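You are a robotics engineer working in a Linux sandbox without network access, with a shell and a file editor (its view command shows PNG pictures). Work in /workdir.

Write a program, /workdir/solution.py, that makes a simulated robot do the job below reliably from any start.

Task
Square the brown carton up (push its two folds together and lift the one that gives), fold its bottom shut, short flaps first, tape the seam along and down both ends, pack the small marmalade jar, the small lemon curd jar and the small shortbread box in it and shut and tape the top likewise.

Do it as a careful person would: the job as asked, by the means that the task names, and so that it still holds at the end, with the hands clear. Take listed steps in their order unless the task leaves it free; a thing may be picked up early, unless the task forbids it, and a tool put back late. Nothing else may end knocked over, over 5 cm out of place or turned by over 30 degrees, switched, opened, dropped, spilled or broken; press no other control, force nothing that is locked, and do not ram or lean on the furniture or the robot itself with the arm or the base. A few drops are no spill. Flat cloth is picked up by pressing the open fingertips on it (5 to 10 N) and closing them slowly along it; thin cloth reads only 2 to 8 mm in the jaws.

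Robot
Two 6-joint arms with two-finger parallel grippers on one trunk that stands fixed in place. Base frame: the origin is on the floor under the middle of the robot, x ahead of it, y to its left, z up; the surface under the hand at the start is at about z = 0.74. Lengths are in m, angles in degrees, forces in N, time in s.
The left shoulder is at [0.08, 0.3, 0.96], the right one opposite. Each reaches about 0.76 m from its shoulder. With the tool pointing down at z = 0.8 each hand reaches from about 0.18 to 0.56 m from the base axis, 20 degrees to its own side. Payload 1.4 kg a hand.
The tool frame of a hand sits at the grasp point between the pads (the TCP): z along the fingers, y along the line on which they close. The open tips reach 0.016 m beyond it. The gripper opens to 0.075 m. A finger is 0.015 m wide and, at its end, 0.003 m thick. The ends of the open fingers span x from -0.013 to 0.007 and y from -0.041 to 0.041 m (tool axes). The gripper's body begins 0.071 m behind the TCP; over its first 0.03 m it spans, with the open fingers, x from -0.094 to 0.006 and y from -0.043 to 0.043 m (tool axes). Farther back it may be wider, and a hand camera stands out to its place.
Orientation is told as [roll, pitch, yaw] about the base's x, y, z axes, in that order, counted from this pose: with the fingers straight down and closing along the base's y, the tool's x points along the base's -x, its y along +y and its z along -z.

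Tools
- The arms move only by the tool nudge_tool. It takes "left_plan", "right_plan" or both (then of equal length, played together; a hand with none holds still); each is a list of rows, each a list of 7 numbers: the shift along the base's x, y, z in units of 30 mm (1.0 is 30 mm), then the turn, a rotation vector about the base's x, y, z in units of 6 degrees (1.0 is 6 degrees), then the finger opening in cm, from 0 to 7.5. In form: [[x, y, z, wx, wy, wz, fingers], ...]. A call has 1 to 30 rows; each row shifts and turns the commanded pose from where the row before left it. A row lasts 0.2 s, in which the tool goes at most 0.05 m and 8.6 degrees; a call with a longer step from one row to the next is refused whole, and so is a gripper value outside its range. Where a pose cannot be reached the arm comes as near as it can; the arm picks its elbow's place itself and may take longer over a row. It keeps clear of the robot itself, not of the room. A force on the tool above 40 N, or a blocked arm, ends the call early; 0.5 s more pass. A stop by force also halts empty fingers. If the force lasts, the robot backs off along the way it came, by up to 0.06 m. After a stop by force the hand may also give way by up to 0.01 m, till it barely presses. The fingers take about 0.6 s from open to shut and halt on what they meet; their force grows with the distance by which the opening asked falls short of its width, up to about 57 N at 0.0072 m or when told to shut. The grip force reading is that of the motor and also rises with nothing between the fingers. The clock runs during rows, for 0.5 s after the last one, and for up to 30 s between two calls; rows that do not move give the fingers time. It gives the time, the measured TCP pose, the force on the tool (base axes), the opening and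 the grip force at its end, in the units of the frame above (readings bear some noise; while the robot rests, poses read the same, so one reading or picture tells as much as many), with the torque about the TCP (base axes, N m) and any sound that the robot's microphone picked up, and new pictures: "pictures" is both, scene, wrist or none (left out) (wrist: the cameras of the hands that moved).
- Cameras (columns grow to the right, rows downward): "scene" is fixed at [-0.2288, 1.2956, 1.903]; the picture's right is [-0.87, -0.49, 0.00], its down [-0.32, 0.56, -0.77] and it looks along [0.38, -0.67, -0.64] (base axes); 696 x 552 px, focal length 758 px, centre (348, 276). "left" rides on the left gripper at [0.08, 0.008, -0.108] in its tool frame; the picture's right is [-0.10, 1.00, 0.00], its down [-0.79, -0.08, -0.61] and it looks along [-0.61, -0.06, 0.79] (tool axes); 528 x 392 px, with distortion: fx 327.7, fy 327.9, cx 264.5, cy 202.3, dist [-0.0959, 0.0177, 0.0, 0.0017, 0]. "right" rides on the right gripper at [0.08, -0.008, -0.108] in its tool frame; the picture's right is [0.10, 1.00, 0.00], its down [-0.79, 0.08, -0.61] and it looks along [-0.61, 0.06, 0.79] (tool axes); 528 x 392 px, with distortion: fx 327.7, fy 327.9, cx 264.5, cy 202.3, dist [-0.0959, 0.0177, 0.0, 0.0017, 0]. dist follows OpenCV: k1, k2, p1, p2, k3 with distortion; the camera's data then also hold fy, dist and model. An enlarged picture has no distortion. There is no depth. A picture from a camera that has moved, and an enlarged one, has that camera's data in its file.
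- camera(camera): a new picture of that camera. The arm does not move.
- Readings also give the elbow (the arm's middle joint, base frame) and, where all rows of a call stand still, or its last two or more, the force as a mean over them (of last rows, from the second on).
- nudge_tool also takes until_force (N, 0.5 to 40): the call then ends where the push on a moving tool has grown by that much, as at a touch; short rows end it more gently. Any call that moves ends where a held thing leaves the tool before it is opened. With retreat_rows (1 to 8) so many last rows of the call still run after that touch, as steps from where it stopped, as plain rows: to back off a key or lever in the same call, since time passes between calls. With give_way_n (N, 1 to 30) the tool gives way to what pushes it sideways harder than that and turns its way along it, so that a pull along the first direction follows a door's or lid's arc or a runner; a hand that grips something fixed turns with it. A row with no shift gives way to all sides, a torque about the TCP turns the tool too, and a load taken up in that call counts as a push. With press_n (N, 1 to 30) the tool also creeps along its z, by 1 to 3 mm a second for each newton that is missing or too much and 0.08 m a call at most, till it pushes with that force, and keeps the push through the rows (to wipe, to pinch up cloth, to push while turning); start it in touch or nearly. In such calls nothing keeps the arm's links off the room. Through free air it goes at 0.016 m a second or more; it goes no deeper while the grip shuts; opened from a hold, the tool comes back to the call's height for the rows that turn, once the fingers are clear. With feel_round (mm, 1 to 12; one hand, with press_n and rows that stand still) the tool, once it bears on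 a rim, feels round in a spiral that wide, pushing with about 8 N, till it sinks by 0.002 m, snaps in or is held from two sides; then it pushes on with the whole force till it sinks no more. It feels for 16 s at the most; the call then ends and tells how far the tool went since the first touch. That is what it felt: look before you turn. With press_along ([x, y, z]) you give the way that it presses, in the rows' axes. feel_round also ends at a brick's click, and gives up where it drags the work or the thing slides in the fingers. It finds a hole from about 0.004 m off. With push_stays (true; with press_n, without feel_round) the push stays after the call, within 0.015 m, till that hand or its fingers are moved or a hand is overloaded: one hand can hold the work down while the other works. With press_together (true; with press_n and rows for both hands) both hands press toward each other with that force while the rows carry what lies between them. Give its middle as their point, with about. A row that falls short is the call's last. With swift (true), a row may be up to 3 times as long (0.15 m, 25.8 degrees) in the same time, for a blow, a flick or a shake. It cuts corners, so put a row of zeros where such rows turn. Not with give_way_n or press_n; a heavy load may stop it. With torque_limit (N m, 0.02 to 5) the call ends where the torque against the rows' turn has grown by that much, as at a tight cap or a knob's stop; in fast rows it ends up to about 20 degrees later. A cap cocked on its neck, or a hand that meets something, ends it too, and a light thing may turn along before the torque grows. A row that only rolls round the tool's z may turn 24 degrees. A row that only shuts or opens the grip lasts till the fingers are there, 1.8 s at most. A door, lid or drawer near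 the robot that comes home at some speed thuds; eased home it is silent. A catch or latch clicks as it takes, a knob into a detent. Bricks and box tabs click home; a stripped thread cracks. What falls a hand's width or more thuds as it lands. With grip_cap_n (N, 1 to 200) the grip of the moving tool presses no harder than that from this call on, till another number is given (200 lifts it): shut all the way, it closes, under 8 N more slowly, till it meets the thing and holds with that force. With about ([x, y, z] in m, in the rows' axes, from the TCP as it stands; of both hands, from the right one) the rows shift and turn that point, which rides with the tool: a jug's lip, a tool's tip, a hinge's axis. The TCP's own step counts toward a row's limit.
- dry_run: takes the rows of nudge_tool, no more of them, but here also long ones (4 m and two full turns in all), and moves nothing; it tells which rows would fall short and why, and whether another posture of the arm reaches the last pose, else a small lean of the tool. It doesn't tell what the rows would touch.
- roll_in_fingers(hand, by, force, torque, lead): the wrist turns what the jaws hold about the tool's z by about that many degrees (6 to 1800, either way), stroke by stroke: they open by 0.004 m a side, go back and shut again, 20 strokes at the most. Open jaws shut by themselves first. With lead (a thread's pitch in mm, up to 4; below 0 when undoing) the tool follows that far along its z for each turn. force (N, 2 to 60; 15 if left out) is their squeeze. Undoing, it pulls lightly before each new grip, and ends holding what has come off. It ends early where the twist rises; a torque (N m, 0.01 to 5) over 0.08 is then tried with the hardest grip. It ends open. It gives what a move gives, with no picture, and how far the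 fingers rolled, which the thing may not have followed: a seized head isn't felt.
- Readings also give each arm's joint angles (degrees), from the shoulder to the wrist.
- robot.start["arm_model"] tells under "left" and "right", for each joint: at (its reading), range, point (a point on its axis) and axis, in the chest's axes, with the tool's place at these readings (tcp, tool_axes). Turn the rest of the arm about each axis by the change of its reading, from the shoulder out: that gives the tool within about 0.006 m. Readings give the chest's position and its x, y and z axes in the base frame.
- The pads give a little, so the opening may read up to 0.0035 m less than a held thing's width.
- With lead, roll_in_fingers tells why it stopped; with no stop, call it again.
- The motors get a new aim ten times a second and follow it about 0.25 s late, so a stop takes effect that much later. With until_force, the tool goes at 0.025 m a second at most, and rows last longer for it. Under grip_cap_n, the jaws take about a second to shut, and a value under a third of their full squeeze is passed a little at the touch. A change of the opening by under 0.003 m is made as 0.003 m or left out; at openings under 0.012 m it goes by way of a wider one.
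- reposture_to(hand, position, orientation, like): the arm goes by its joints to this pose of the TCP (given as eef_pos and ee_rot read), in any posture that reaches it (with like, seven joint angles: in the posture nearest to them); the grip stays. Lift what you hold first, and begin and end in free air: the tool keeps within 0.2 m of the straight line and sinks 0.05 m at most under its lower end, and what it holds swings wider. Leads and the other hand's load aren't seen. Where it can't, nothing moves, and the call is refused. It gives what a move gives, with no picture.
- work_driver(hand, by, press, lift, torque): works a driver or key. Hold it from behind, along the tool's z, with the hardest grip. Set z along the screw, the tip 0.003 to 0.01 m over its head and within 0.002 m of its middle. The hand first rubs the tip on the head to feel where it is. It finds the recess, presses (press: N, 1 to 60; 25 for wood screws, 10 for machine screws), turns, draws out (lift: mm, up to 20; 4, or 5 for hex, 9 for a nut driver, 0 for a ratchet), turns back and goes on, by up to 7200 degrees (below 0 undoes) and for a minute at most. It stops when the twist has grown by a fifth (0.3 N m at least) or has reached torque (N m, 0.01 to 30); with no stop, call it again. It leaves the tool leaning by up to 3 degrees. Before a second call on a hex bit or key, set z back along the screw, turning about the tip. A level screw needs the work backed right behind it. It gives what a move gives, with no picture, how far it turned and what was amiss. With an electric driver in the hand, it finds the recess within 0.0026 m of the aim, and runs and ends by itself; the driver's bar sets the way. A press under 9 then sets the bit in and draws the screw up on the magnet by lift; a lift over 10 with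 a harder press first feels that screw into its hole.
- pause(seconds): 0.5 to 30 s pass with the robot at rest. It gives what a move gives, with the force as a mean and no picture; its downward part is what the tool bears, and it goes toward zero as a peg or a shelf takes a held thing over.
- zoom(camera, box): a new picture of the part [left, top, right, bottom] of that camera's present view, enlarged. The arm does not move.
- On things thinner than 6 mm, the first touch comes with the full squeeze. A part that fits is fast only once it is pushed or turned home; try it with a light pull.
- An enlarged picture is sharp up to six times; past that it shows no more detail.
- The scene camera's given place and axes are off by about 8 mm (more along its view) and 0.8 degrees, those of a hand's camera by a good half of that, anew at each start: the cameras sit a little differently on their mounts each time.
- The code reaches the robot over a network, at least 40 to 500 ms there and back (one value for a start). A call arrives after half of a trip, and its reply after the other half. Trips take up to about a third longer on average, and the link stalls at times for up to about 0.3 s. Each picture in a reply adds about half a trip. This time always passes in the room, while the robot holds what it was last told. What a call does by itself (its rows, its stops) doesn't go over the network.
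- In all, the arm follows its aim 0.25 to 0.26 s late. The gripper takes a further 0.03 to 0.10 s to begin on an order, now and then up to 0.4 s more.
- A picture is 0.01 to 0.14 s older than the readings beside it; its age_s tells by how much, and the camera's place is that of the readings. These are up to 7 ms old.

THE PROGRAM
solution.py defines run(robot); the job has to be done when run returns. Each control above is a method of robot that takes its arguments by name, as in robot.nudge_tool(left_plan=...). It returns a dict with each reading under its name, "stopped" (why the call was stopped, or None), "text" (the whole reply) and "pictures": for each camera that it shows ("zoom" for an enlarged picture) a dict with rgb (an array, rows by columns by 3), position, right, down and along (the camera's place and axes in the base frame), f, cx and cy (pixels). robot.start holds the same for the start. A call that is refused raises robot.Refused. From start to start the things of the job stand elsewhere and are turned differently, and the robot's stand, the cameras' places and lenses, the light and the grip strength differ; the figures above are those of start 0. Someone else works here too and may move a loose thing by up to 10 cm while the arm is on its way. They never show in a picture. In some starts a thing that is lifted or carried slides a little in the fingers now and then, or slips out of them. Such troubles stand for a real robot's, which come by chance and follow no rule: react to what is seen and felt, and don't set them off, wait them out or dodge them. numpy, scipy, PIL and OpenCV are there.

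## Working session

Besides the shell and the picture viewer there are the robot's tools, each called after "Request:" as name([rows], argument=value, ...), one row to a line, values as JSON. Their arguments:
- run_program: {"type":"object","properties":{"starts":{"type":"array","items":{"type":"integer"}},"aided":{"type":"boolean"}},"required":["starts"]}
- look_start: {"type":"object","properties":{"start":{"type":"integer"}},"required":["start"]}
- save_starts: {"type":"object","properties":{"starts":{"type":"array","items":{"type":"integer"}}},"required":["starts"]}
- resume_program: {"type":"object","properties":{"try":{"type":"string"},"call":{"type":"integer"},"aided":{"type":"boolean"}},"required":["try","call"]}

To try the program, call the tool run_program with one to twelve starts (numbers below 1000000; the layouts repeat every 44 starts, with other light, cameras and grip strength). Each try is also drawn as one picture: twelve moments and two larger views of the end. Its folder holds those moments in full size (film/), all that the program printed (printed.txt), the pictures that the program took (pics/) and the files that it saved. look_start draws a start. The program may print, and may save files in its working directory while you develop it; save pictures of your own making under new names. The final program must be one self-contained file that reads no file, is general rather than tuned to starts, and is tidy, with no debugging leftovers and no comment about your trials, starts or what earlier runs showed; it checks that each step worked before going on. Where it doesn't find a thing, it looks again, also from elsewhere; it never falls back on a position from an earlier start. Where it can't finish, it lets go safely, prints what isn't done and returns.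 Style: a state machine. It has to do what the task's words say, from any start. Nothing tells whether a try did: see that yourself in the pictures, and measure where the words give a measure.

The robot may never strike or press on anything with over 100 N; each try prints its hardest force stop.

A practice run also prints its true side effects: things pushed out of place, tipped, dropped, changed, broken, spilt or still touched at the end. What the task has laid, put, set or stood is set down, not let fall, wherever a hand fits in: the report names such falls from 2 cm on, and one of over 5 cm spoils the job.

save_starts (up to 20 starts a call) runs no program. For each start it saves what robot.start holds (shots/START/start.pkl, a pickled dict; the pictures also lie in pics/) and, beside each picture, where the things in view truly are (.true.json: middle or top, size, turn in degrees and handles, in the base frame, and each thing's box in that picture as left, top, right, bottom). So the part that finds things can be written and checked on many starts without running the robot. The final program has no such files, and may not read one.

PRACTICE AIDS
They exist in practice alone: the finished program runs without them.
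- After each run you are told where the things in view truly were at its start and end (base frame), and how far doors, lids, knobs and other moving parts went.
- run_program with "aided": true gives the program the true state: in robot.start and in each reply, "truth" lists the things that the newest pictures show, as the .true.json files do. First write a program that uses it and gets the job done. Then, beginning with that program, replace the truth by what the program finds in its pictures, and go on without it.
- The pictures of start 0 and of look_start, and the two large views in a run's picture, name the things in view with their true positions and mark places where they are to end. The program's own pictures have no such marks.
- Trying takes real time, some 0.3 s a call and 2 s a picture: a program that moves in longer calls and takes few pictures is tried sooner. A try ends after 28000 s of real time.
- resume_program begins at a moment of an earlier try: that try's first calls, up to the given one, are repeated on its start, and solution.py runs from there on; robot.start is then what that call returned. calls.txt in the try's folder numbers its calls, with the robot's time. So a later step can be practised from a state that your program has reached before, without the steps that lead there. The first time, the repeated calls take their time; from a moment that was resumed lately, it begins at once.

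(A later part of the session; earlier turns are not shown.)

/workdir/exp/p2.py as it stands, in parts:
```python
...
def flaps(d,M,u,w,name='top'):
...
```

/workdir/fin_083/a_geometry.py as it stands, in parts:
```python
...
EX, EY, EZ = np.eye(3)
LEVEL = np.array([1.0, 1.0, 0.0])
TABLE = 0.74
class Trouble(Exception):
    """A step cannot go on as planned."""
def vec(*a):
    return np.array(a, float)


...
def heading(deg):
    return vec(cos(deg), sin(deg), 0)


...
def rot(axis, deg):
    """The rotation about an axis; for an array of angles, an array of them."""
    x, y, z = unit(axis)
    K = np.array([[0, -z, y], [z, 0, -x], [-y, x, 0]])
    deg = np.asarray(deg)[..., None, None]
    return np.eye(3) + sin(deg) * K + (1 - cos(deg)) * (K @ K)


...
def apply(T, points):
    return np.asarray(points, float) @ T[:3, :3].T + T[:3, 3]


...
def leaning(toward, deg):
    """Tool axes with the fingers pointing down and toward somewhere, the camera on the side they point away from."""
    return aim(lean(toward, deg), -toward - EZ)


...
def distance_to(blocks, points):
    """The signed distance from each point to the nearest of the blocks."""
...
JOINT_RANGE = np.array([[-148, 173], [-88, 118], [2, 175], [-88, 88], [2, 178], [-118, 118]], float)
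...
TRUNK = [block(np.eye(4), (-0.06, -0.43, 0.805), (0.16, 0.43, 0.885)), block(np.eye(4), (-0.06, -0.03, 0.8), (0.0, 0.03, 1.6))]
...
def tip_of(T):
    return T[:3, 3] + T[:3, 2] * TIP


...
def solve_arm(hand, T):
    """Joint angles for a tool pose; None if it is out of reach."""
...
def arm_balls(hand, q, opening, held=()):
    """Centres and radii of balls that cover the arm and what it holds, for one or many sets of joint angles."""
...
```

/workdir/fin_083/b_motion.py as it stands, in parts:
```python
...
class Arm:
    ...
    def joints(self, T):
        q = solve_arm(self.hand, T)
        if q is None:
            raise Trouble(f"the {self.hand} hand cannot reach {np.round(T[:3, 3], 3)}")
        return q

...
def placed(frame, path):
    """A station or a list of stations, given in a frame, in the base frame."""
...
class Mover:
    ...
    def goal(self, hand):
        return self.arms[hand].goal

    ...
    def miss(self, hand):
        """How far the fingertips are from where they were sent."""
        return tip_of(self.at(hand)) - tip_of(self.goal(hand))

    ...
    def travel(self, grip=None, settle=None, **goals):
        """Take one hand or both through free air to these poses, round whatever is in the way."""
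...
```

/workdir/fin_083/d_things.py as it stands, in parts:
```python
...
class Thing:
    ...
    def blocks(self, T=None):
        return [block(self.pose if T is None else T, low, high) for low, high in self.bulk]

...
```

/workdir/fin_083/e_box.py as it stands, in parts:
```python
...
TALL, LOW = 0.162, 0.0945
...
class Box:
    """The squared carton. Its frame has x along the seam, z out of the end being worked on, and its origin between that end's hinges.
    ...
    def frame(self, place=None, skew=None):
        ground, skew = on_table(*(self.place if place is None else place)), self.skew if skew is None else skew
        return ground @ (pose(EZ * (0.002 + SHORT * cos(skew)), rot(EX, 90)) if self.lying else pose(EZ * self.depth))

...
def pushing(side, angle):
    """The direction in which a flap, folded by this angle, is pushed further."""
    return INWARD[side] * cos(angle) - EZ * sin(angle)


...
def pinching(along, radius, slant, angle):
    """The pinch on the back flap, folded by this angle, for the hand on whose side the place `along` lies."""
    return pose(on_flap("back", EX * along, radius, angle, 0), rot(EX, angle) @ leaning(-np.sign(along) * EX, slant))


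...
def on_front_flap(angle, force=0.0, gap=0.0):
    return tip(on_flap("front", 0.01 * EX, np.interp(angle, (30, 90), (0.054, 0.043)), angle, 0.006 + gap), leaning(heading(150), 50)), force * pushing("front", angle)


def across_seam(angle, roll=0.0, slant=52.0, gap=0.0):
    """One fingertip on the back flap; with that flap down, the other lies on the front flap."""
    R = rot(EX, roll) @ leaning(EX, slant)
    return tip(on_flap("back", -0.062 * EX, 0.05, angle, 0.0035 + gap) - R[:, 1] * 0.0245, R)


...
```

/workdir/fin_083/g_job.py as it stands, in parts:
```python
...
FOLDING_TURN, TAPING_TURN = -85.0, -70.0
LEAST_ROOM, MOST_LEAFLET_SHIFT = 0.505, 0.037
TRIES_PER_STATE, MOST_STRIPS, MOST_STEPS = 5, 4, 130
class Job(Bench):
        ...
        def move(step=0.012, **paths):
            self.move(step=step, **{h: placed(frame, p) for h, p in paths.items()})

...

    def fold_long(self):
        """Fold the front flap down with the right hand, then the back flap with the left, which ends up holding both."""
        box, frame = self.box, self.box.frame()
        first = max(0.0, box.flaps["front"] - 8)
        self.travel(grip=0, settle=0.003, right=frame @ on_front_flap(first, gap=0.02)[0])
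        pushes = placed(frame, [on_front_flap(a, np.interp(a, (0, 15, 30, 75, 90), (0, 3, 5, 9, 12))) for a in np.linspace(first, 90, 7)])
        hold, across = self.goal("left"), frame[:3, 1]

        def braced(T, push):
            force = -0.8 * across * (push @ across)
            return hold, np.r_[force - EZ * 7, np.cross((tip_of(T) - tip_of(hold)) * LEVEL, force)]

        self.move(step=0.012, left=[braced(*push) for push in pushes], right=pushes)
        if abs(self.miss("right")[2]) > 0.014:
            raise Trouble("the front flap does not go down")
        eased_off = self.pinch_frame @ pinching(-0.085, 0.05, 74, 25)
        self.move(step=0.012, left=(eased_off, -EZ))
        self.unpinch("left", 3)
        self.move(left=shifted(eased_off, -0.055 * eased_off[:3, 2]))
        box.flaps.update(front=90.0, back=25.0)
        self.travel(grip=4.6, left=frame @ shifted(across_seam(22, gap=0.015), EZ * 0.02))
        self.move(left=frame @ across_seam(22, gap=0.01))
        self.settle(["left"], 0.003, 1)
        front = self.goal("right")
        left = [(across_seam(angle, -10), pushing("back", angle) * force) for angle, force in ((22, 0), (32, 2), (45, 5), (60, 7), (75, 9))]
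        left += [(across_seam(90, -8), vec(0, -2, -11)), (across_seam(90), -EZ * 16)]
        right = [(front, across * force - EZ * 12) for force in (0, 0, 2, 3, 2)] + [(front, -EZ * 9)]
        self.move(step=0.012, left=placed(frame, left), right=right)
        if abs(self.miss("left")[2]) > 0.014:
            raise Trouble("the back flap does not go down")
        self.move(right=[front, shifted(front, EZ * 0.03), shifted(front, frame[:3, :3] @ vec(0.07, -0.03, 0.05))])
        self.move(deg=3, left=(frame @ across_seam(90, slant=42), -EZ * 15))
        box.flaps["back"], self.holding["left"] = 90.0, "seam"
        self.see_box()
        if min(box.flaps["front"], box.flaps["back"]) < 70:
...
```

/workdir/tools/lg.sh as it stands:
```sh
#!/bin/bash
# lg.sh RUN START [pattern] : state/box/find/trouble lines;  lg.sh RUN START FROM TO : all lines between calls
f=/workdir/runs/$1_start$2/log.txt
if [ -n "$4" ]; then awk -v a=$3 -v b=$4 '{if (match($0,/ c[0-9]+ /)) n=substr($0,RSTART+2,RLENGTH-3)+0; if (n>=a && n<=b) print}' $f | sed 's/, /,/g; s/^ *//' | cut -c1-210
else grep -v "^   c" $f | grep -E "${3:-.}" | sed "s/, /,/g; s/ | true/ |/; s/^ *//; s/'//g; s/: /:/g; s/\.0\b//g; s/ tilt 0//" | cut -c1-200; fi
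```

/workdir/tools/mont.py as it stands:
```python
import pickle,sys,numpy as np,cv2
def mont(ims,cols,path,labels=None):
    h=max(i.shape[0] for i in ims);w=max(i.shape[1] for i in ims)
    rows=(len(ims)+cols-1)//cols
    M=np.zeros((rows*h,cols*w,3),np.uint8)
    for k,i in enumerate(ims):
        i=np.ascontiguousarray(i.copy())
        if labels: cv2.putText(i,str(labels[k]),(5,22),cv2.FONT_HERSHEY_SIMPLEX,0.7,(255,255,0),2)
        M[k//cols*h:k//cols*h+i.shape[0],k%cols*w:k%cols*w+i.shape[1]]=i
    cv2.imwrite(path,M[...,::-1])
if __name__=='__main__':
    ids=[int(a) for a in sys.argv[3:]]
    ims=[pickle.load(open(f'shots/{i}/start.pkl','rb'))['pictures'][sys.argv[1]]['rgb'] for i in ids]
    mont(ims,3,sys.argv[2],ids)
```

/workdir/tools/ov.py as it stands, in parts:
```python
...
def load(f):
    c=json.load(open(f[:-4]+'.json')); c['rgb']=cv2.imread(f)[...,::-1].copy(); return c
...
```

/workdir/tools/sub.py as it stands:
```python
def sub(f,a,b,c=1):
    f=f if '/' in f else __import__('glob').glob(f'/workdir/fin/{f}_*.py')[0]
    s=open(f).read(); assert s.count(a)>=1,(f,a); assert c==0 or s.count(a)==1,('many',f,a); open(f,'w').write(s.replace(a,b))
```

```bash
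cd /workdir && cat > /tmp/j1.py <<'E'
exec(open('/workdir/tools/load.py').read())
import pickle
for run,cs in (('083_start34',(153,158,430,435,513)),('083_start36',(396,401,420,434))):
    J=pickle.load(open(f'/workdir/runs/{run}/joints.pkl','rb'))
    for e in J:
        if e['c'] in cs: print(run,e['c'],e['h'],e['who'][:20],np.round(e['joints']))
E
python3 /tmp/j1.py
```

```text
083_start34 153 left fold_right:1681<<mod [ 33.   4.   0. 154. -58.  64. -53.]
083_start34 158 left fold_long:1698<<modu [ 33.   5.   0. 153. -58.  68. -53.]
083_start34 158 right fold_long:1698<<modu [ 26.   2.   0. 131.  19.  55. -40.]
083_start34 430 left fold_right:1681<<mod [ 33.  26.   0. 157. -83.  62. -53.]
083_start34 435 left fold_long:1698<<modu [ 33.  26.   0. 157. -83.  64. -53.]
083_start34 435 right fold_long:1698<<modu [ 26.   8.   0. 141.  -1.  52. -40.]
083_start34 513 left fold_right:1681<<mod [ 32.  24.   0. 157. -81.  64. -54.]
083_start36 396 left fold_right:1681<<mod [ 35.  25.   0. 160. -80.  67. -46.]
083_start36 401 left fold_long:1698<<modu [ 35.  25.   0. 160. -80.  69. -46.]
083_start36 401 right fold_long:1698<<modu [ 27.   6.   0. 146.   1.  54. -40.]
083_start36 420 left fold_long:1698<<modu [ 35.  27.   0. 159. -84.  70. -46.]
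083_start36 420 right fold_long:1698<<modu [ 23.  16.   0. 129.  20.  46. -56.]
083_start36 434 left fold_right:1681<<mod [ 35.  26.   0. 158. -80.  69. -47.]
```

```bash
cd /workdir && cat > /tmp/j2.py <<'E'
exec(open('/workdir/tools/load.py').read())
print(JOINT_RANGE.T)
for depth in (TALL,LOW):
  for x in (.352,.385):
    b=Box((x,-.05,-70),depth,False); F=b.frame()
    for along,rad,sl in ((-.085,.05,74),):
      for a in (0,25,44,52,60,66):
        T=F@pinching(along,rad,sl,a); q=solve_arm('left',T)
        c,r=arm_balls('left',q,.002,())
        b.flaps.update(left=90,right=86,front=0,back=a)
        bl=b.blocks()
        loc=apply(inv(F),c)
        print(depth,x,a,np.round(q),'trunk',round((distance_to(TRUNK,c)-r).min()*1000),'table',round((c[:,2]-r-TABLE).min()*1000),'box',round((distance_to(bl[:1],c)-r).min()*1000))
E
python3 /tmp/j2.py
```

```text
[[-148.  -88.    2.  -88.    2. -118.]
 [ 173.  118.  175.   88.  178.  118.]]
0.162 0.352 0 [ 21.   3. 139. -28.  43. -18.] trunk 95 table 138 box 40
0.162 0.352 25 [ 29.  -3. 151. -40.  57. -35.] trunk 75 table 138 box 35
0.162 0.352 44 [ 36.  -0. 159. -56.  68. -50.] trunk 43 table 138 box 25
0.162 0.352 52 [ 39.   4. 162. -66.  72. -56.] trunk 31 table 137 box 20
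0.162 0.352 60 [ 41.  10. 164. -76.  75. -63.] trunk 22 table 137 box 14
0.162 0.352 66 [ 43.  16. 165. -85.  78. -68.] trunk 19 table 137 box 9
0.162 0.385 0 [ 19.   9. 131. -26.  41. -19.] trunk 93 table 138 box 40
0.162 0.385 25 [ 26.   3. 144. -39.  54. -37.] trunk 94 table 138 box 35
0.162 0.385 44 [ 32.   5. 153. -55.  64. -51.] trunk 58 table 138 box 25
0.162 0.385 52 [ 34.   9. 156. -64.  67. -57.] trunk 45 table 137 box 20
0.162 0.385 60 [ 36.  14. 158. -74.  70. -64.] trunk 35 table 137 box 14
0.162 0.385 66 [ 38.  19. 160. -82.  72. -69.] trunk 30 table 137 box 9
0.0945 0.352 0 [ 21.  16. 144. -47.  43. -18.] trunk 80 table 71 box 40
0.0945 0.352 25 [ 29.  15. 156. -64.  57. -35.] trunk 37 table 70 box 35
0.0945 0.352 44 [ 36.  25. 162. -84.  68. -50.] trunk 20 table 70 box 25
0.0945 0.352 52 [ 39.  32. 163. -94.  72. -56.] trunk 0 table 70 box 20
0.0945 0.352 60 [  41.   40.  163. -104.   75.  -63.] trunk -20 table 70 box 14
0.0945 0.352 66 [  43.   46.  162. -112.   78.  -68.] trunk -36 table 69 box 9
0.0945 0.385 0 [ 19.  21. 137. -43.  41. -19.] trunk 86 table 71 box 40
0.0945 0.385 25 [ 26.  19. 149. -60.  54. -37.] trunk 63 table 70 box 35
0.0945 0.385 44 [ 32.  26. 155. -79.  64. -51.] trunk 38 table 70 box 25
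0.0945 0.385 52 [ 34.  32. 157. -88.  67. -57.] trunk 18 table 70 box 20
0.0945 0.385 60 [ 36.  39. 157. -97.  70. -64.] trunk -1 table 70 box 14
0.0945 0.385 66 [  38.   44.  157. -104.   72.  -69.] trunk -13 table 69 box 9
```

```bash
cd /workdir && cat > /tmp/j2.py <<'E'
exec(open('/workdir/tools/load.py').read())
depth=LOW
for x in (.36,.385):
  for turn in (-70,-80,-60):
    for sl in (60,66,74,82,90):
      out=[]
      for a in (-8,44,52,60):
        b=Box((x,-.05,turn) if a>0 else (x-.01,0,-85),depth,False); F=b.frame()
        T=F@pinching(-.085,.05,sl,a); q=solve_arm('left',T)
        c,r=arm_balls('left',q,.002,())
        bl=b.blocks()
        out.append(f"{a}: q4 {q[3]:.0f} q5 {q[4]:.0f} tr {(distance_to(TRUNK,c)-r).min()*1000:.0f} tb {(c[:,2]-r-TABLE).min()*1000:.0f} bx {(distance_to(bl[:1],c)-r).min()*1000:.0f}")
      print(x,turn,sl,' | '.join(out))
E
python3 /tmp/j2.py
```

```text
0.36 -70 60 -8: q4 24 q5 32 tr 83 tb 106 bx 38 | 44: q4 -59 q5 85 tr 51 tb 96 bx 23 | 52: q4 -72 q5 91 tr 29 tb 92 bx 18 | 60: q4 -85 q5 95 tr 3 tb 87 bx 13
0.36 -70 66 -8: q4 15 q5 27 tr 83 tb 91 bx 39 | 44: q4 -69 q5 77 tr 37 tb 85 bx 24 | 52: q4 -81 q5 82 tr 17 tb 82 bx 19 | 60: q4 -93 q5 87 tr -6 tb 80 bx 13
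0.36 -70 74 -8: q4 -2 q5 20 tr 82 tb 71 bx 40 | 44: q4 -83 q5 67 tr 24 tb 70 bx 25 | 52: q4 -92 q5 71 tr 4 tb 70 bx 20 | 60: q4 -103 q5 74 tr -17 tb 70 bx 14
0.36 -70 82 -8: q4 -32 q5 14 tr 79 tb 52 bx 41 | 44: q4 -96 q5 57 tr 10 tb 56 bx 25 | 52: q4 -104 q5 59 tr -6 tb 58 bx 20 | 60: q4 -111 q5 62 tr -20 tb 60 bx 13
0.36 -70 90 -8: q4 -82 q5 12 tr 64 tb 34 bx 42 | 44: q4 -110 q5 47 tr 5 tb 43 bx 24 | 52: q4 -114 q5 48 tr -4 tb 47 bx 18 | 60: q4 -118 q5 50 tr -11 tb 51 bx 12
0.36 -80 60 -8: q4 24 q5 32 tr 83 tb 106 bx 38 | 44: q4 -56 q5 69 tr 55 tb 96 bx 23 | 52: q4 -69 q5 73 tr 40 tb 92 bx 18 | 60: q4 -83 q5 77 tr 12 tb 87 bx 13
0.36 -80 66 -8: q4 15 q5 27 tr 83 tb 91 bx 39 | 44: q4 -64 q5 61 tr 45 tb 85 bx 24 | 52: q4 -76 q5 65 tr 33 tb 82 bx 19 | 60: q4 -89 q5 68 tr 8 tb 80 bx 13
0.36 -80 74 -8: q4 -2 q5 20 tr 82 tb 71 bx 40 | 44: q4 -75 q5 50 tr 39 tb 70 bx 25 | 52: q4 -85 q5 53 tr 27 tb 70 bx 20 | 60: q4 -96 q5 56 tr 7 tb 70 bx 14
0.36 -80 82 -8: q4 -32 q5 14 tr 79 tb 52 bx 41 | 44: q4 -87 q5 40 tr 41 tb 56 bx 25 | 52: q4 -95 q5 42 tr 26 tb 58 bx 20 | 60: q4 -102 q5 44 tr 13 tb 60 bx 13
0.36 -80 90 -8: q4 -82 q5 12 tr 64 tb 34 bx 42 | 44: q4 -102 q5 31 tr 43 tb 43 bx 24 | 52: q4 -106 q5 32 tr 34 tb 47 bx 18 | 60: q4 -110 q5 33 tr 27 tb 51 bx 12
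0.36 -60 60 -8: q4 24 q5 32 tr 83 tb 106 bx 38 | 44: q4 -59 q5 102 tr 49 tb 96 bx 23 | 52: q4 -70 q5 108 tr 27 tb 92 bx 18 | 60: q4 -82 q5 114 tr 3 tb 87 bx 13
0.36 -60 66 -8: q4 15 q5 27 tr 83 tb 91 bx 39 | 44: q4 -71 q5 96 tr 34 tb 85 bx 24 | 52: q4 -81 q5 101 tr 14 tb 82 bx 19 | 60: q4 -92 q5 106 tr -8 tb 80 bx 13
0.36 -60 74 -8: q4 -2 q5 20 tr 82 tb 71 bx 40 | 44: q4 -87 q5 86 tr 13 tb 70 bx 25 | 52: q4 -96 q5 90 tr -5 tb 70 bx 20 | 60: q4 -105 q5 94 tr -23 tb 70 bx 14
0.36 -60 82 -8: q4 -32 q5 14 tr 79 tb 52 bx 41 | 44: q4 -102 q5 76 tr -9 tb 56 bx 25 | 52: q4 -109 q5 79 tr -23 tb 58 bx 20 | 60: q4 -116 q5 82 tr -39 tb 60 bx 13
0.36 -60 90 -8: q4 -82 q5 12 tr 64 tb 34 bx 42 | 44: q4 -117 q5 66 tr -26 tb 43 bx 24 | 52: q4 -121 q5 68 tr -36 tb 47 bx 18 | 60: q4 -125 q5 70 tr -43 tb 51 bx 12
0.385 -70 60 -8: q4 28 q5 32 tr 78 tb 106 bx 38 | 44: q4 -57 q5 82 tr 63 tb 96 bx 23 | 52: q4 -69 q5 87 tr 37 tb 92 bx 18 | 60: q4 -82 q5 91 tr 10 tb 87 bx 13
0.385 -70 66 -8: q4 19 q5 27 tr 78 tb 91 bx 39 | 44: q4 -66 q5 74 tr 50 tb 85 bx 24 | 52: q4 -77 q5 79 tr 28 tb 82 bx 19 | 60: q4 -89 q5 83 tr 4 tb 80 bx 13
0.385 -70 74 -8: q4 2 q5 20 tr 78 tb 71 bx 40 | 44: q4 -79 q5 64 tr 38 tb 70 bx 25 | 52: q4 -88 q5 67 tr 18 tb 70 bx 20 | 60: q4 -97 q5 70 tr -1 tb 70 bx 14
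0.385 -70 82 -8: q4 -28 q5 14 tr 75 tb 52 bx 41 | 44: q4 -91 q5 54 tr 29 tb 56 bx 25 | 52: q4 -98 q5 56 tr 14 tb 58 bx 20 | 60: q4 -105 q5 58 tr 1 tb 60 bx 13
0.385 -70 90 -8: q4 -78 q5 11 tr 61 tb 34 bx 42 | 44: q4 -104 q5 44 tr 28 tb 43 bx 24 | 52: q4 -108 q5 46 tr 19 tb 47 bx 18 | 60: q4 -112 q5 47 tr 12 tb 51 bx 12
0.385 -80 60 -8: q4 28 q5 32 tr 78 tb 106 bx 38 | 44: q4 -53 q5 66 tr 71 tb 96 bx 23 | 52: q4 -66 q5 70 tr 53 tb 92 bx 18 | 60: q4 -79 q5 74 tr 26 tb 87 bx 13
0.385 -80 66 -8: q4 19 q5 27 tr 78 tb 91 bx 39 | 44: q4 -60 q5 58 tr 63 tb 85 bx 24 | 52: q4 -72 q5 62 tr 49 tb 82 bx 19 | 60: q4 -84 q5 65 tr 25 tb 80 bx 13
0.385 -80 74 -8: q4 2 q5 20 tr 78 tb 71 bx 40 | 44: q4 -71 q5 48 tr 60 tb 70 bx 25 | 52: q4 -80 q5 51 tr 46 tb 70 bx 20 | 60: q4 -90 q5 53 tr 28 tb 70 bx 14
0.385 -80 82 -8: q4 -28 q5 14 tr 75 tb 52 bx 41 | 44: q4 -82 q5 38 tr 63 tb 56 bx 25 | 52: q4 -89 q5 40 tr 49 tb 58 bx 20 | 60: q4 -97 q5 41 tr 36 tb 60 bx 13
0.385 -80 90 -8: q4 -78 q5 11 tr 61 tb 34 bx 42 | 44: q4 -97 q5 29 tr 59 tb 43 bx 24 | 52: q4 -100 q5 30 tr 56 tb 47 bx 18 | 60: q4 -104 q5 31 tr 51 tb 51 bx 12
0.385 -60 60 -8: q4 28 q5 32 tr 78 tb 106 bx 38 | 44: q4 -58 q5 98 tr 53 tb 96 bx 23 | 52: q4 -68 q5 104 tr 30 tb 92 bx 18 | 60: q4 -80 q5 109 tr 4 tb 87 bx 13
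0.385 -60 66 -8: q4 19 q5 27 tr 78 tb 91 bx 39 | 44: q4 -69 q5 92 tr 39 tb 85 bx 24 | 52: q4 -78 q5 97 tr 17 tb 82 bx 19 | 60: q4 -89 q5 101 tr -6 tb 80 bx 13
0.385 -60 74 -8: q4 2 q5 20 tr 78 tb 71 bx 40 | 44: q4 -83 q5 82 tr 20 tb 70 bx 25 | 52: q4 -92 q5 86 tr 1 tb 70 bx 20 | 60: q4 -100 q5 90 tr -19 tb 70 bx 14
0.385 -60 82 -8: q4 -28 q5 14 tr 75 tb 52 bx 41 | 44: q4 -98 q5 72 tr 3 tb 56 bx 25 | 52: q4 -104 q5 75 tr -12 tb 58 bx 20 | 60: q4 -110 q5 78 tr -26 tb 60 bx 13
0.385 -60 90 -8: q4 -78 q5 11 tr 61 tb 34 bx 42 | 44: q4 -111 q5 62 tr -6 tb 43 bx 24 | 52: q4 -115 q5 64 tr -15 tb 47 bx 18 | 60: q4 -119 q5 66 tr -21 tb 51 bx 12
```

```bash
cd /workdir && for d in runs/083_start{34,36,22,42} runs/077_start{29,14} runs/074_*; do echo $d; grep -E "^==|BOX" $d/log.txt | awk '/^==/{st=$5} /BOX/{match($0,/wall [0-9.]+/); w=substr($0,RSTART+5,RLENGTH-5); if(st!=last){printf " %s:",substr(st,1,7); last=st}; printf "%s,", w} END{print ""}'; done
```

```text
runs/083_start34
 square_:80.0, stand_u:82.0, fold_le:87.2, crease_:87.2, fold_ri:87.3,88.9, take_st:90.8, fold_le:87.2,87.8, crease_:89.0, fold_ri:87.3,87.2, fold_lo:87.5, take_st:87.4, steer:87.4,87.4,87.4, take_gu:87.4, inspect:87.4, steer:87.4, roll_ov:87.4, stand_u:87.4, pack:87.4,87.4,87.4,87.4,87.4,87.4, fold_le:87.4,87.4, crease_:87.4, fold_ri:87.4,87.4, take_st:87.9, fold_ri:87.2,87.2, take_st:88.0, fold_ri:87.6,87.6, take_st:88.6, fold_ri:88.4,89.4, fold_lo:89.4, take_st:89.4,89.4, fold_ri:89.4,89.4, fold_lo:89.4, take_st:89.4, steer:89.4,89.4,89.4,89.4,89.4, take_gu:89.4, inspect:89.4,
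runs/083_start36
 square_:80.1, stand_u:79.5, fold_le:87.2, crease_:87.1, fold_ri:87.2,87.3, fold_lo:87.2, take_st:87.3, steer:87.3,87.3,87.3, take_gu:87.3, inspect:87.3, steer:87.3, roll_ov:87.3, stand_u:87.3, pack:87.3,87.3,87.3,87.3,87.3,87.3, fold_le:87.3,87.3, crease_:87.3, fold_ri:87.3,87.3, take_st:88.0, fold_ri:87.1, take_st:88.4, fold_ri:87.2, fold_lo:88.9, take_st:88.9, steer:88.9,88.9,88.9,88.9, take_gu:88.9, inspect:88.9,
runs/083_start22
 square_:81.5, stand_u:80.5, fold_le:87.0, crease_:87.2, fold_ri:87.2,89.4, fold_lo:88.1, take_st:88.1, steer:88.1,88.1,88.1, take_gu:88.1, inspect:88.1, steer:88.1, roll_ov:88.1, stand_u:88.1, pack:88.1,88.1,88.1,88.1,88.1,88.1, fold_le:88.1,88.1, crease_:88.1, fold_ri:88.1,88.0, fold_lo:88.9, take_st:88.9, steer:89.0,88.9,88.9,88.9, take_gu:88.9, inspect:88.9,
runs/083_start42
 square_:80.8, stand_u:79.7, fold_le:86.9, crease_:87.0, fold_ri:87.1,87.3, fold_lo:87.6, take_st:87.6, steer:87.6,87.6,87.6, take_gu:87.6, inspect:87.6, steer:87.6, roll_ov:87.6, stand_u:87.6, pack:87.6,87.6,87.6,87.6,87.6,87.6, fold_le:87.6,87.6, crease_:87.6, fold_ri:87.6,87.6, fold_lo:88.9, take_st:88.9, steer:88.9,88.9,88.9,88.9,88.9, take_gu:88.9, inspect:88.9,
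runs/077_start29
 square_:79.7, stand_u:79.5, fold_le:87.3, crease_:87.2, fold_ri:87.2,88.5, fold_lo:88.7, take_st:88.6, steer:88.6,88.6,88.6, take_gu:88.6, inspect:88.6, steer:88.6,88.6, roll_ov:88.6, stand_u:88.6, pack:88.6,88.6, take_st:88.6, pack:88.6,88.6,88.6,88.6, fold_le:88.6,88.6, crease_:88.6, fold_ri:88.6,88.6, fold_lo:89.0, take_st:89.0, steer:89.0,89.0,88.9,89.0, take_gu:89.0, inspect:89.0,
runs/077_start14
 square_:80.7, stand_u:81.2, fold_le:80.8, take_st:80.8, fold_le:82.4,87.4, crease_:87.1, fold_ri:87.1,89.2, take_st:88.4, fold_ri:88.0,87.2, fold_lo:88.3, take_st:88.4, fold_ri:88.1,87.2, fold_lo:87.4, take_st:87.2, steer:87.2,87.3,87.3,87.2, take_st:87.2, take_gu:87.2, inspect:87.2, steer:87.2, roll_ov:87.2, stand_u:87.2, pack:87.2,87.2,87.2,87.2,87.2,87.2, fold_le:87.2,87.2, crease_:87.2,
runs/074_start10
 square_:81.0, stand_u:84.1, fold_le:87.3, crease_:87.1, fold_ri:87.1,87.2, fold_lo:87.9, take_st:87.8, steer:87.8, take_st:87.8,87.8,87.8,87.8,
runs/074_start20
 square_:80.9, stand_u:84.2, fold_le:81.8, take_st:81.8, fold_le:80.1,87.0, crease_:84.3, fold_ri:87.1,88.1, fold_lo:88.9, take_st:88.9, steer:88.8,88.9,88.9, take_gu:88.9, inspect:88.8, steer:88.8, roll_ov:88.8, stand_u:88.8, pack:88.8,88.8,88.8,88.8,88.8,88.8, fold_le:88.8,88.8, crease_:88.8, fold_ri:88.8,88.8, fold_lo:89.0, take_st:89.1, steer:89.1,89.1,89.0,89.1, take_gu:89.1, inspect:89.0,
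runs/074_start34
 square_:80.7, stand_u:80.8, fold_le:87.3, crease_:87.2, fold_ri:87.3,88.2, fold_lo:87.8, take_st:87.7,87.7,87.7,87.6,
runs/074_start4
 square_:80.3, stand_u:79.9, fold_le:87.3, crease_:87.1, fold_ri:87.1,87.4, take_st:90.9, fold_ri:89.4,92.2, fold_lo:91.5, take_st:91.4, steer:91.3,91.4,91.4, take_gu:91.4, inspect:91.3, take_st:91.3, take_gu:91.3, inspect:91.3, take_st:91.3, take_gu:91.3, inspect:91.3, steer:91.3, roll_ov:91.3, stand_u:91.3, pack:91.3,91.3,91.3,91.3,91.3,91.3, fold_le:91.3,91.2, take_st:91.2, fold_le:91.2,91.2, take_st:91.2, fold_le:91.2,91.1, crease_:91.1, fold_ri:91.1,91.1, fold_lo:91.1, take_st:91.1, steer:91.2,91.1,91.1,91.1, take_gu:91.1, inspect:91.1, take_st:91.1, take_gu:91.1, inspect:91.1,
```

```bash
cd /workdir && cat > /tmp/e1.py <<'E'
exec(open('/workdir/tools/sub.py').read())
sub('e','''def across_seam(angle, roll=0.0, slant=52.0, gap=0.0):
    """One fingertip on the back flap; with that flap down, the other lies on the front flap."""
    R = rot(EX, roll) @ leaning(EX, slant)
''','''def across_seam(angle, roll=0.0, slant=52.0, gap=0.0, twist=0.0):
    """One fingertip on the back flap; with that flap down, the other lies on the front flap."""
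    R = rot(EX, roll) @ leaning(heading(twist), slant)
''')
sub('g','''        first = max(0.0, box.flaps["front"] - 8)
        self.travel(grip=0, settle=0.003, right=frame @ on_front_flap(first, gap=0.02)[0])
        pushes = placed(frame, [on_front_flap(a, np.interp(a, (0, 15, 30, 75, 90), (0, 3, 5, 9, 12))) for a in np.linspace(first, 90, 7)])
        hold, across = self.goal("left"), frame[:3, 1]

        def braced(T, push):
            force = -0.8 * across * (push @ across)
            return hold, np.r_[force - EZ * 7, np.cross((tip_of(T) - tip_of(hold)) * LEVEL, force)]

        self.move(step=0.012, left=[braced(*push) for push in pushes], right=pushes)
        if abs(self.miss("right")[2]) > 0.014:
            raise Trouble("the front flap does not go down")
        eased_off''','''        self.fold_front()
        eased_off''')
sub('g','''    def fold_long(self):
        """Fold the front flap down with the right hand, then the back flap with the left, which ends up holding both."""
        box, frame = self.box, self.box.frame()
''','''    def fold_front(self):
        """Push the front flap down against the left hand's hold. At first it may wedge on the edge of the right flap."""
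        frame, hold = self.box.frame(), self.goal("left")
        across, first = frame[:3, 1], max(0.0, self.box.flaps["front"] - 8)

        def push(*stages):
            pushes = placed(frame, [on_front_flap(angle, force) for angle, force in stages])
            braces = [(-0.8 * across * (force @ across), (tip_of(T) - tip_of(hold)) * LEVEL) for T, force in pushes]
            self.move(step=0.012, left=[(hold, np.r_[force - EZ * 7, np.cross(lever, force)]) for force, lever in braces], right=pushes)

        self.travel(grip=0, settle=0.003, right=frame @ on_front_flap(first, gap=0.02)[0])
        if first < 25:
            push((first, 0), (first / 2 + 15, 3), (33, 5))
            for force in (9, 13):
                if self.miss("right") @ across < -0.014:
                    push((33, force))
        push(*[(angle, np.interp(angle, (30, 75, 90), (5, 9, 12))) for angle in np.linspace(max(first, 45), 90, 4)])
        if abs(self.miss("right")[2]) > 0.014:
            raise Trouble("the front flap does not go down")

    def fold_long(self):
        """Fold the front flap down with the right hand, then the back flap with the left, which ends up holding both.

        The open tube springs a little out of square. A twist of the two fingertips, one on each flap, takes that out before it is taped.
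        """
        box, frame = self.box, self.box.frame()
        across, twist = frame[:3, 1], -SQUARING_TWIST * (box.depth == TALL)
''')
sub('g','''        left = [(across_seam(angle, -10), pushing("back", angle) * force) for angle, force in ((22, 0), (32, 2), (45, 5), (60, 7), (75, 9))]
        left += [(across_seam(90, -8), vec(0, -2, -11)), (across_seam(90), -EZ * 16)]
''','''        left = [(across_seam(angle, -10), pushing("back", angle) * force) for angle, force in ((22, 0), (32, 2), (45, 5), (60, 7))]
        left += [(across_seam(75, -10, twist=twist / 2), pushing("back", 75) * 9), (across_seam(90, -8, twist=twist), vec(0, -2, -11))]
        left += [(across_seam(90, twist=twist), -EZ * 16)]
''')
sub('g','''LEAST_ROOM, MOST''','''SQUARING_TWIST = 9.0
LEAST_ROOM, MOST''')
E
python3 /tmp/e1.py; grep -n "def leaning" -A8 fin/a_geometry.py; sed -n '/    def take_gun/,/    def steer/p' fin/g_job.py; ./mk.sh 'RESUME=("077_start14",338); UNTIL=lambda s,n: n=="steer"'
```

```text
116:def leaning(toward, deg):
117-    """Tool axes with the fingers pointing down and toward somewhere, the camera on the side they point away from."""
118-    return aim(lean(toward, deg), -toward - EZ)
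119-
120-
121-def block(T, low, high):
122-    """A block between two corners given in the frame T: its pose and its half sizes."""
123-    low, high = np.array(low, float), np.array(high, float)
124-    return T @ pose((low + high) / 2), (high - low) / 2
    def take_gun(self):
        """Pick the gun up and bring its roller near the carton's right end."""
        box, gun = self.box, self.gun
        if not self.takes(gun, [TAPING_GRIP]):
            return self.make_room()
        self.lift(gun, *self.takes(gun, [TAPING_GRIP])[0])
        self.move(right=eased("right", shifted(self.goal("right"), EZ * 0.08)))
        if not self.holding["left"]:
            self.see_box()
            T = box.frame() @ tip(vec(-0.075, 0, 0.004), leaning(EX, 38))
            self.travel(grip=4.6, left=shifted(T, EZ * 0.025))
            self.move(step=0.01, left=[(T, -EZ * 2), (T, -EZ * 14)])
            self.holding["left"] = "seam"
        self.travel(right=box.frame() @ taping(-0.17, -0.03, 5)[0])
        self.check_held(gun)

    def tape(self):
        """Lay a strip up the right end and along the seam while the left hand holds the carton, and cut it beyond the left end."""
        box, gun = self.box, self.gun
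        frame, hold, press = box.frame(), self.goal("left"), 10 + 2 * min(2, self.setbacks["tape"] + box.strips // 2)

        def roll(stations, braces=(), step=0.006, rest=0):
            holder = {"left": [(hold, frame[:3, 0] * force - EZ * 14) for force in braces]} if braces else {}
            self.move(step=step, rest=rest, right=placed(frame, stations), **holder)
            return apply(inv(frame) @ self.at("right") @ inv(TAPING_GRIP), ROLLER) * vec(-1, 1, 1) - EZ * 0.002

        roll([taping(-0.14, -0.052, 5)], step=0.015)
        self.settle(["right"])
        self.heard = ""
        wall = roll([taping(-0.116, -0.052, 5), taping(-0.112, -0.052, 5, 7)], (0, 3.5), rest=1)[0]
        if not -0.135 < wall < -0.09:
            raise Trouble("the roller does not meet the carton's end")
        roll([taping(wall - 0.003, -0.01, 8, 7), taping(wall - 0.003, 0.012, 12, 4), taping(wall + 0.012, 0.028, 15, 1), taping(wall + 0.03, 0.028, 20)], (3.5, 2, 0))
        end_taped = "rip" in self.heard
        top = min(roll([taping(wall + 0.03, 0.012, 22), taping(wall + 0.03, 0.012, 22, 1, 6)])[2], 0.03)
        if min(top, roll([taping(wall + 0.035, top, 23, 1, press), taping(wall + 0.055, top, 30, 1, press)])[2]) < -0.01:
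            raise Trouble("the roller is not on the carton's top")
        self.move(step=0.04, deg=8, left=[hold, *(shifted(hold, frame[:3, :3] @ way) for way in (vec(-0.03, 0, 0.02), vec(-0.16, 0, 0.06)))])
        self.holding["left"] = None
        self.travel(left=REST["left"])
        self.heard = ""
        roll([taping(wall + 0.11, top, 40, 0, press), taping(wall + 0.215, top, 45, 0, press), taping(wall + 0.235, top, 45), taping(wall + 0.255, top - 0.03, 45)], step=0.008)
        seam_taped = "rip" in self.heard
        for slant in (25, 10, -5, -20):
            if "snap" not in self.heard:
                roll([taping(wall + 0.255, top - 0.03, slant)], step=0.03)
        box.taped["right"], box.strips = end_taped and seam_taped, box.strips + seam_taped
        if box.taped["right"] and not box.taped["left"]:
            box.swap_ends()
        self.unsure = not all(box.taped.values())
        roll([taping(0.165, 0, 15), taping(0.16, 0.07, 15), taping(-0.1, 0.09, 15)], step=0.04)
        self.set_down(gun, gun.pose)
        if not (end_taped and seam_taped):
            raise Trouble("the tape has not taken on the carton's " + ("top" if end_taped else "end"))

    def inspect_seam(self):
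        """See that the strips cover the whole seam. If they do not, another one is laid."""
        box = self.box
        if box.bare_length(self.see_box()) > 0.02 and box.strips < MOST_STRIPS:
            box.taped["right"] = False
            raise Trouble("a part of the seam is bare")
        box.sealed = True

    def steer(self):
885:    It is TALL while it stands on its unfolded top flaps and LOW once its bottom is shut. Lying, it has its back wall uppermost.
1757:        """Lay a strip up the right end and along the seam while the left hand holds the carton, and cut it beyond the left end."""
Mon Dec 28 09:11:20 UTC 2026
```

Request:
resume_program(try="077_start14", call=338, aided=true)

```text
start 14: the program ran to its end; ended at 585 s after 48 calls; force stops 0; side effects: none; picture: runs/084_start14/film.png
truly, at the start (base frame, m): brown carton middle [0.282, 0.063, 0.742], turned -118.0 degrees; small marmalade jar middle [0.257, 0.288, 0.771], turned 12.0 degrees; brown carton inside top [0.247, 0.082, 0.813], turned -118.0 degrees; small lemon curd jar middle [0.375, 0.282, 0.771], turned -25.0 degrees; small shortbread box middle [0.47, -0.231, 0.76], turned -174.0 degrees; brown carton back wall middle [0.216, -0.06, 0.751], turned to 178.0 degrees (shut 90.0, open 0.0); brown carton back top flap middle [0.287, -0.099, 0.751], turned to 0.0 degrees (shut 90.0, open 0.0); brown carton front top flap middle [0.354, 0.024, 0.742], turned to 0.0 degrees (shut 90.0, open 0.0); brown carton left wall middle [0.296, 0.089, 0.748], turned to 2.0 degrees (shut 90.0, open 0.0); brown carton back bottom flap middle [0.144, -0.022, 0.751], turned to 0.0 degrees (shut 90.0, open 0.0); brown carton left top flap middle [0.364, 0.052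, 0.748], turned to 0.0 degrees (shut 90.0, open 0.0); brown carton front bottom flap middle [0.21, 0.101, 0.742], turned to 0.0 degrees (shut 90.0, open 0.0); brown carton left bottom flap middle [0.228, 0.126, 0.748], turned to 0.0 degrees (shut 90.0, open 0.0); carton leaflet middle [0.61, 0.063, 0.873], turned -107.0 degrees; red tape gun middle [0.426, -0.386, 0.769], turned 9.0 degrees
truly, at the end (base frame, m): brown carton middle [0.242, -0.09, 0.856], turned -68.0 degrees; small marmalade jar middle [0.248, 0.359, 0.771], turned 103.0 degrees; brown carton inside top [0.308, -0.063, 0.896], turned -68.0 degrees; small lemon curd jar middle [0.377, 0.365, 0.771], turned -26.0 degrees; small shortbread box middle [0.494, -0.429, 0.76], turned -119.0 degrees; red tape gun middle [0.358, -0.429, 0.769], turned 70.0 degrees; brown carton right wall middle [0.348, -0.158, 0.856], turned to 88.5 degrees (shut 90.0, open 0.0); brown carton right bottom flap middle [0.335, -0.125, 0.901], turned to 85.7 degrees (shut 90.0, open 0.0); brown carton right top flap middle [0.348, -0.158, 0.779], turned to -0.2 degrees (shut 90.0, open 0.0); brown carton front bottom flap middle [0.267, -0.079, 0.925], turned to 51.1 degrees (shut 90.0, open 0.0); brown carton front top flap middle [0.243, -0.09, 0.775], turned to 1.4 degrees (shut 90.0, open 0.0); brown carton back bottom flap middle [0.362, -0.044, 0.935], turned to 24.0 degrees (shut 90.0, open 0.0); brown carton left wall middle [0.27, 0.03, 0.856], turned to 88.5 degrees (shut 90.0, open 0.0); brown carton back wall middle [0.376, -0.038, 0.856], turned to 91.5 degrees (shut 90.0, open 0.0); brown carton left bottom flap middle [0.283, -0.003, 0.896], turned to 94.2 degrees (shut 90.0, open 0.0); brown carton left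 top flap middle [0.27, 0.03, 0.779], turned to 0.0 degrees (shut 90.0, open 0.0)
truly, parts that move: brown carton back wall turns from 90 (shut) to 0 (open) degrees: 178 at the start, 91.1 to 178 on the way, 91.5 at the end; brown carton back top flap turns from 90 (shut) to 0 (open) degrees: 0 at the start, 0 to 7.4 on the way, 3 at the end; brown carton front top flap turns from 90 (shut) to 0 (open) degrees: 0 at the start, -0.4 to 7 on the way, 1.4 at the end; brown carton left wall turns from 90 (shut) to 0 (open) degrees: 2 at the start, 2 to 88.9 on the way, 88.5 at the end; brown carton back bottom flap turns from 90 (shut) to 0 (open) degrees: 0 at the start, 0 to 43.4 on the way, 24 at the end; brown carton left top flap turns from 90 (shut) to 0 (open) degrees: 0 at the start, 0 to 0 on the way, 0 at the end; brown carton front bottom flap turns from 90 (shut) to 0 (open) degrees: 0 at the start, 0 to 90.4 on the way, 51.1 at the end; brown carton left bottom flap turns from 90 (shut) to 0 (open) degrees: 0 at the start, 0 to 143.8 on the way, 94.2 at the end
fold_long: the long flaps are not both down
fold_right: the left hand finds no free way
fold_right: the left hand finds no free way
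fold_right: the left hand finds no free way
fold_right: the left hand finds no free way
fold_right: the left hand finds no free way
Not done: shut and tape the bottom; pack the shortbread box; pack the lemon curd jar; pack the marmalade jar; shut and tape the top; put the tape gun back
```

```bash
cd /workdir; tools/lg.sh 084 14 338 380 | cut -c1-260; echo; tools/lg.sh 082 14 338 353 | cut -c1-200
```

```text
== c338 t498 real1 fold_long
c339 t500 travel:562<fold_front:1697 R[-2,-5,-3] a2 f[0,2,4] w0 
c340 t501 settle:573<travel:566 R[2,0,0] a1 f[-8,0,-3] w0 
c341 t503 push:1695<fold_front:1703 L[-6,-1,-3] a1 f[2,-2,7] w3 R[7,1,-3] a1 f[0,0,15] w0 
c342 t505 fold_long:1716<<module>:74 L[-4,-3,-2] a1 f[0,-4,-6] w3 
c343 t505 unpinch:1585<fold_long:1717 L[-4,-3,-1] a1 f[1,-3,-6] w3 
c344 t507 fingers:577<unpinch:1586 L[-3,-3,-1] a1 f[0,-2,-5] w30 
c345 t508 fold_long:1718<<module>:74 L[6,0,8] a3 f[6,-3,-1] w30 
c346 t510 travel:562<fold_long:1720 L[-2,-1,0] a1 f[-7,4,-3] w46 
c347 t511 fold_long:1721<<module>:74 L[-1,1,-1] a1 f[2,2,4] w46 
c348 t514 fold_long:1728<<module>:74 L[25,9,1] a7 f[6,0,11] w46 R[12,3,-3] a3 f[1,1,10] w0 
c349 t516 fold_long:1731<<module>:74 R[3,2,-4] a1 f[-1,2,-6] w0 
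c350 t518 fold_long:1732<<module>:74 L[-15,25,-30] a7 f[-4,6,4] w46 
c351 t520 travel:562<look:1108 R[3,5,4] a1 f[1,-2,-4] w75 
c353 t522 travel:562<look:1108 R[2,-1,4] a2 f[3,-3,4] w75 
BOX c354 exp[373,-51][-70,1,39,91,90,90] est[324,-58][3,-1,41,35,105,38]  sc[0.97,0.95] 11s | true M[310,-64,857] yaw -68.0 tilt 90 wall 88.3 {'l': 143.7,'r': 86.1,'f': 51.1,'b': 24.3}
!! TROUBLE fold_long the long flaps are not both down ['fold_long:1736']
c355 t527 travel:562<withdraw:1942 R[1,-11,-4] a3 f[-7,4,-4] w75 
c356 t528 unpinch:1585<put_by:1936 L[-7,9,-14] a4 f[-2,1,-3] w46 
c357 t530 fingers:577<unpinch:1586 L[-6,9,-14] a4 f[-2,2,-3] w60 
c358 t532 rise:1939<let_go:1920 L[6,0,-1] a2 f[2,-1,-5] w60 
c359 t535 travel:562<withdraw:1942 L[-1,0,1] a0 f[6,2,3] w60 
== c359 t535 real67 take_stock
c360 t538 travel:562<look:1108 R[-3,3,-2] a1 f[2,1,-1] w75 L[0,2,0] a0 f[2,0,-6] w75 
BOX c362 exp[324,-58][3,-1,41,35,105,38] est[340,-52][6,-11,39,44,106,32]  sc[0.85] 5s | true M[309,-64,856] yaw -68.0 tilt 90 wall 88.5 {'l': 94.2,'r': 85.7,'f': 51.1,'b': 24.0}
== c362 t538 real73 fold_right
!! TROUBLE fold_right the left hand finds no free way ['fold_right:1664','travel:555']
c363 t542 travel:562<withdraw:1942 R[-3,-6,-5] a3 f[0,1,1] w75 
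c364 t545 travel:562<withdraw:1942 L[4,9,0] a3 f[1,-1,2] w75 
== c364 t545 real81 take_stock
c365 t548 travel:562<look:1108 R[-1,-6,0] a2 f[1,-2,-6] w75 L[1,1,0] a0 f[0,0,-4] w75 
BOX c367 exp[340,-52][6,-11,39,44,106,32] est[338,-55][5,-11,43,38,110,31]  sc[0.83] 6s | true M[309,-64,856] yaw -68.0 tilt 90 wall 88.5 {'l': 94.2,'r': 85.7,'f': 51.1,'b': 24.0}
== c367 t548 real87 fold_right
!! TROUBLE fold_right the left hand finds no free way ['fold_right:1664','travel:555']
c368 t552 travel:562<withdraw:1942 R[-7,-10,-2] a3 f[1,0,4] w75 
c369 t555 travel:562<withdraw:1942 L[0,5,1] a2 f[0,0,4] w75 
== c369 t555 real95 take_stock
c370 t557 travel:562<look:1108 R[0,-5,-1] a1 f[1,-2,-5] w75 L[2,1,-1] a0 f[2,0,-5] w75 
BOX c372 exp[338,-55][5,-11,43,38,110,31] est[338,-55][5,-11,42,41,110,32]  sc[0.84] 6s | true M[309,-64,856] yaw -68.0 tilt 90 wall 88.5 {'l': 94.2,'r': 85.7,'f': 51.1,'b': 24.0}
== c372 t557 real101 fold_right
!! TROUBLE fold_right the left hand finds no free way ['fold_right:1664','travel:555']
c373 t561 travel:562<withdraw:1942 R[-4,-6,1] a3 f[-2,0,0] w75 
c374 t564 travel:562<withdraw:1942 L[-2,7,1] a2 f[0,0,3] w75 
== c374 t564 real110 take_stock
c375 t567 travel:562<look:1108 R[-3,-6,-2] a1 f[2,-1,-6] w75 L[0,2,2] a0 f[0,0,-4] w75 
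BOX c377 exp[338,-55][5,-11,42,41,110,32] est[338,-55][5,-11,41,42,110,31]  sc[0.84] 7s | true M[309,-64,856] yaw -68.0 tilt 90 wall 88.5 {'l': 94.2,'r': 85.7,'f': 51.1,'b': 24.0}
== c377 t567 real117 fold_right
!! TROUBLE fold_right the left hand finds no free way ['fold_right:1664','travel:555']
c378 t571 travel:562<withdraw:1942 R[-4,-7,2] a3 f[-2,1,2] w75 
c379 t574 travel:562<withdraw:1942 L[-4,8,-1] a2 f[0,-1,2] w75 
== c379 t574 real126 take_stock
c380 t577 travel:562<look:1108 R[-3,-2,-3] a1 f[1,-2,-5] w75 L[-3,-5,2] a0 f[0,0,-4] w75 

== c338 t498 real1 fold_long
c339 t500 travel:562<fold_long:1690 R[-2,-5,-4] a2 f[-1,2,4] w0 
c340 t501 settle:573<travel:566 R[2,1,0] a1 f[-7,0,-2] w0 
c341 t504 fold_long:1698<<module>:74 L[-6,-2,-3] a2 f[3,-3,4] w3 R[7,1,-3] a1 f[0,0,15] w0 
c342 t505 fold_long:1702<<module>:74 L[-4,-3,-1] a1 f[0,-4,-7] w3 
c343 t506 unpinch:1584<fold_long:1703 L[-4,-4,-1] a1 f[1,-2,-6] w3 
c344 t507 fingers:577<unpinch:1585 L[-4,-4,-1] a1 f[0,-2,-4] w30 
c345 t508 fold_long:1704<<module>:74 L[5,0,8] a2 f[6,-5,-1] w30 
c346 t511 travel:562<fold_long:1706 L[-2,-1,0] a1 f[-6,4,-4] w46 
c347 t512 fold_long:1707<<module>:74 L[3,-1,1] a1 f[4,1,4] w46 
c348 t512 settle:573<fold_long:1708 L[0,1,-2] a0 f[5,-2,0] w46 
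c349 t516 fold_long:1713<<module>:74 L[-5,3,-6] a1 f[3,-2,14] w46 R[12,5,-3] a3 f[3,2,10] w0 
c350 t518 fold_long:1716<<module>:74 R[2,0,-1] a1 f[1,2,-5] w0 
c351 t519 fold_long:1717<<module>:74 L[0,1,-5] a1 f[-3,3,12] w46 
c352 t522 travel:562<look:1108 R[2,4,1] a1 f[1,-2,-5] w75 
BOX c353 exp[373,-51][-70,1,39,91,90,90] est[370,-52][-72,-1,40,91,92,93]  sc[0.96] 5s | true M[360,-56,856] yaw -71.0 tilt 90 wall 87.6 {'l': 93.9,'r': 90.0,'f': 90.3,'b': 90.0}
== c353 t522 real54 take_gun
```

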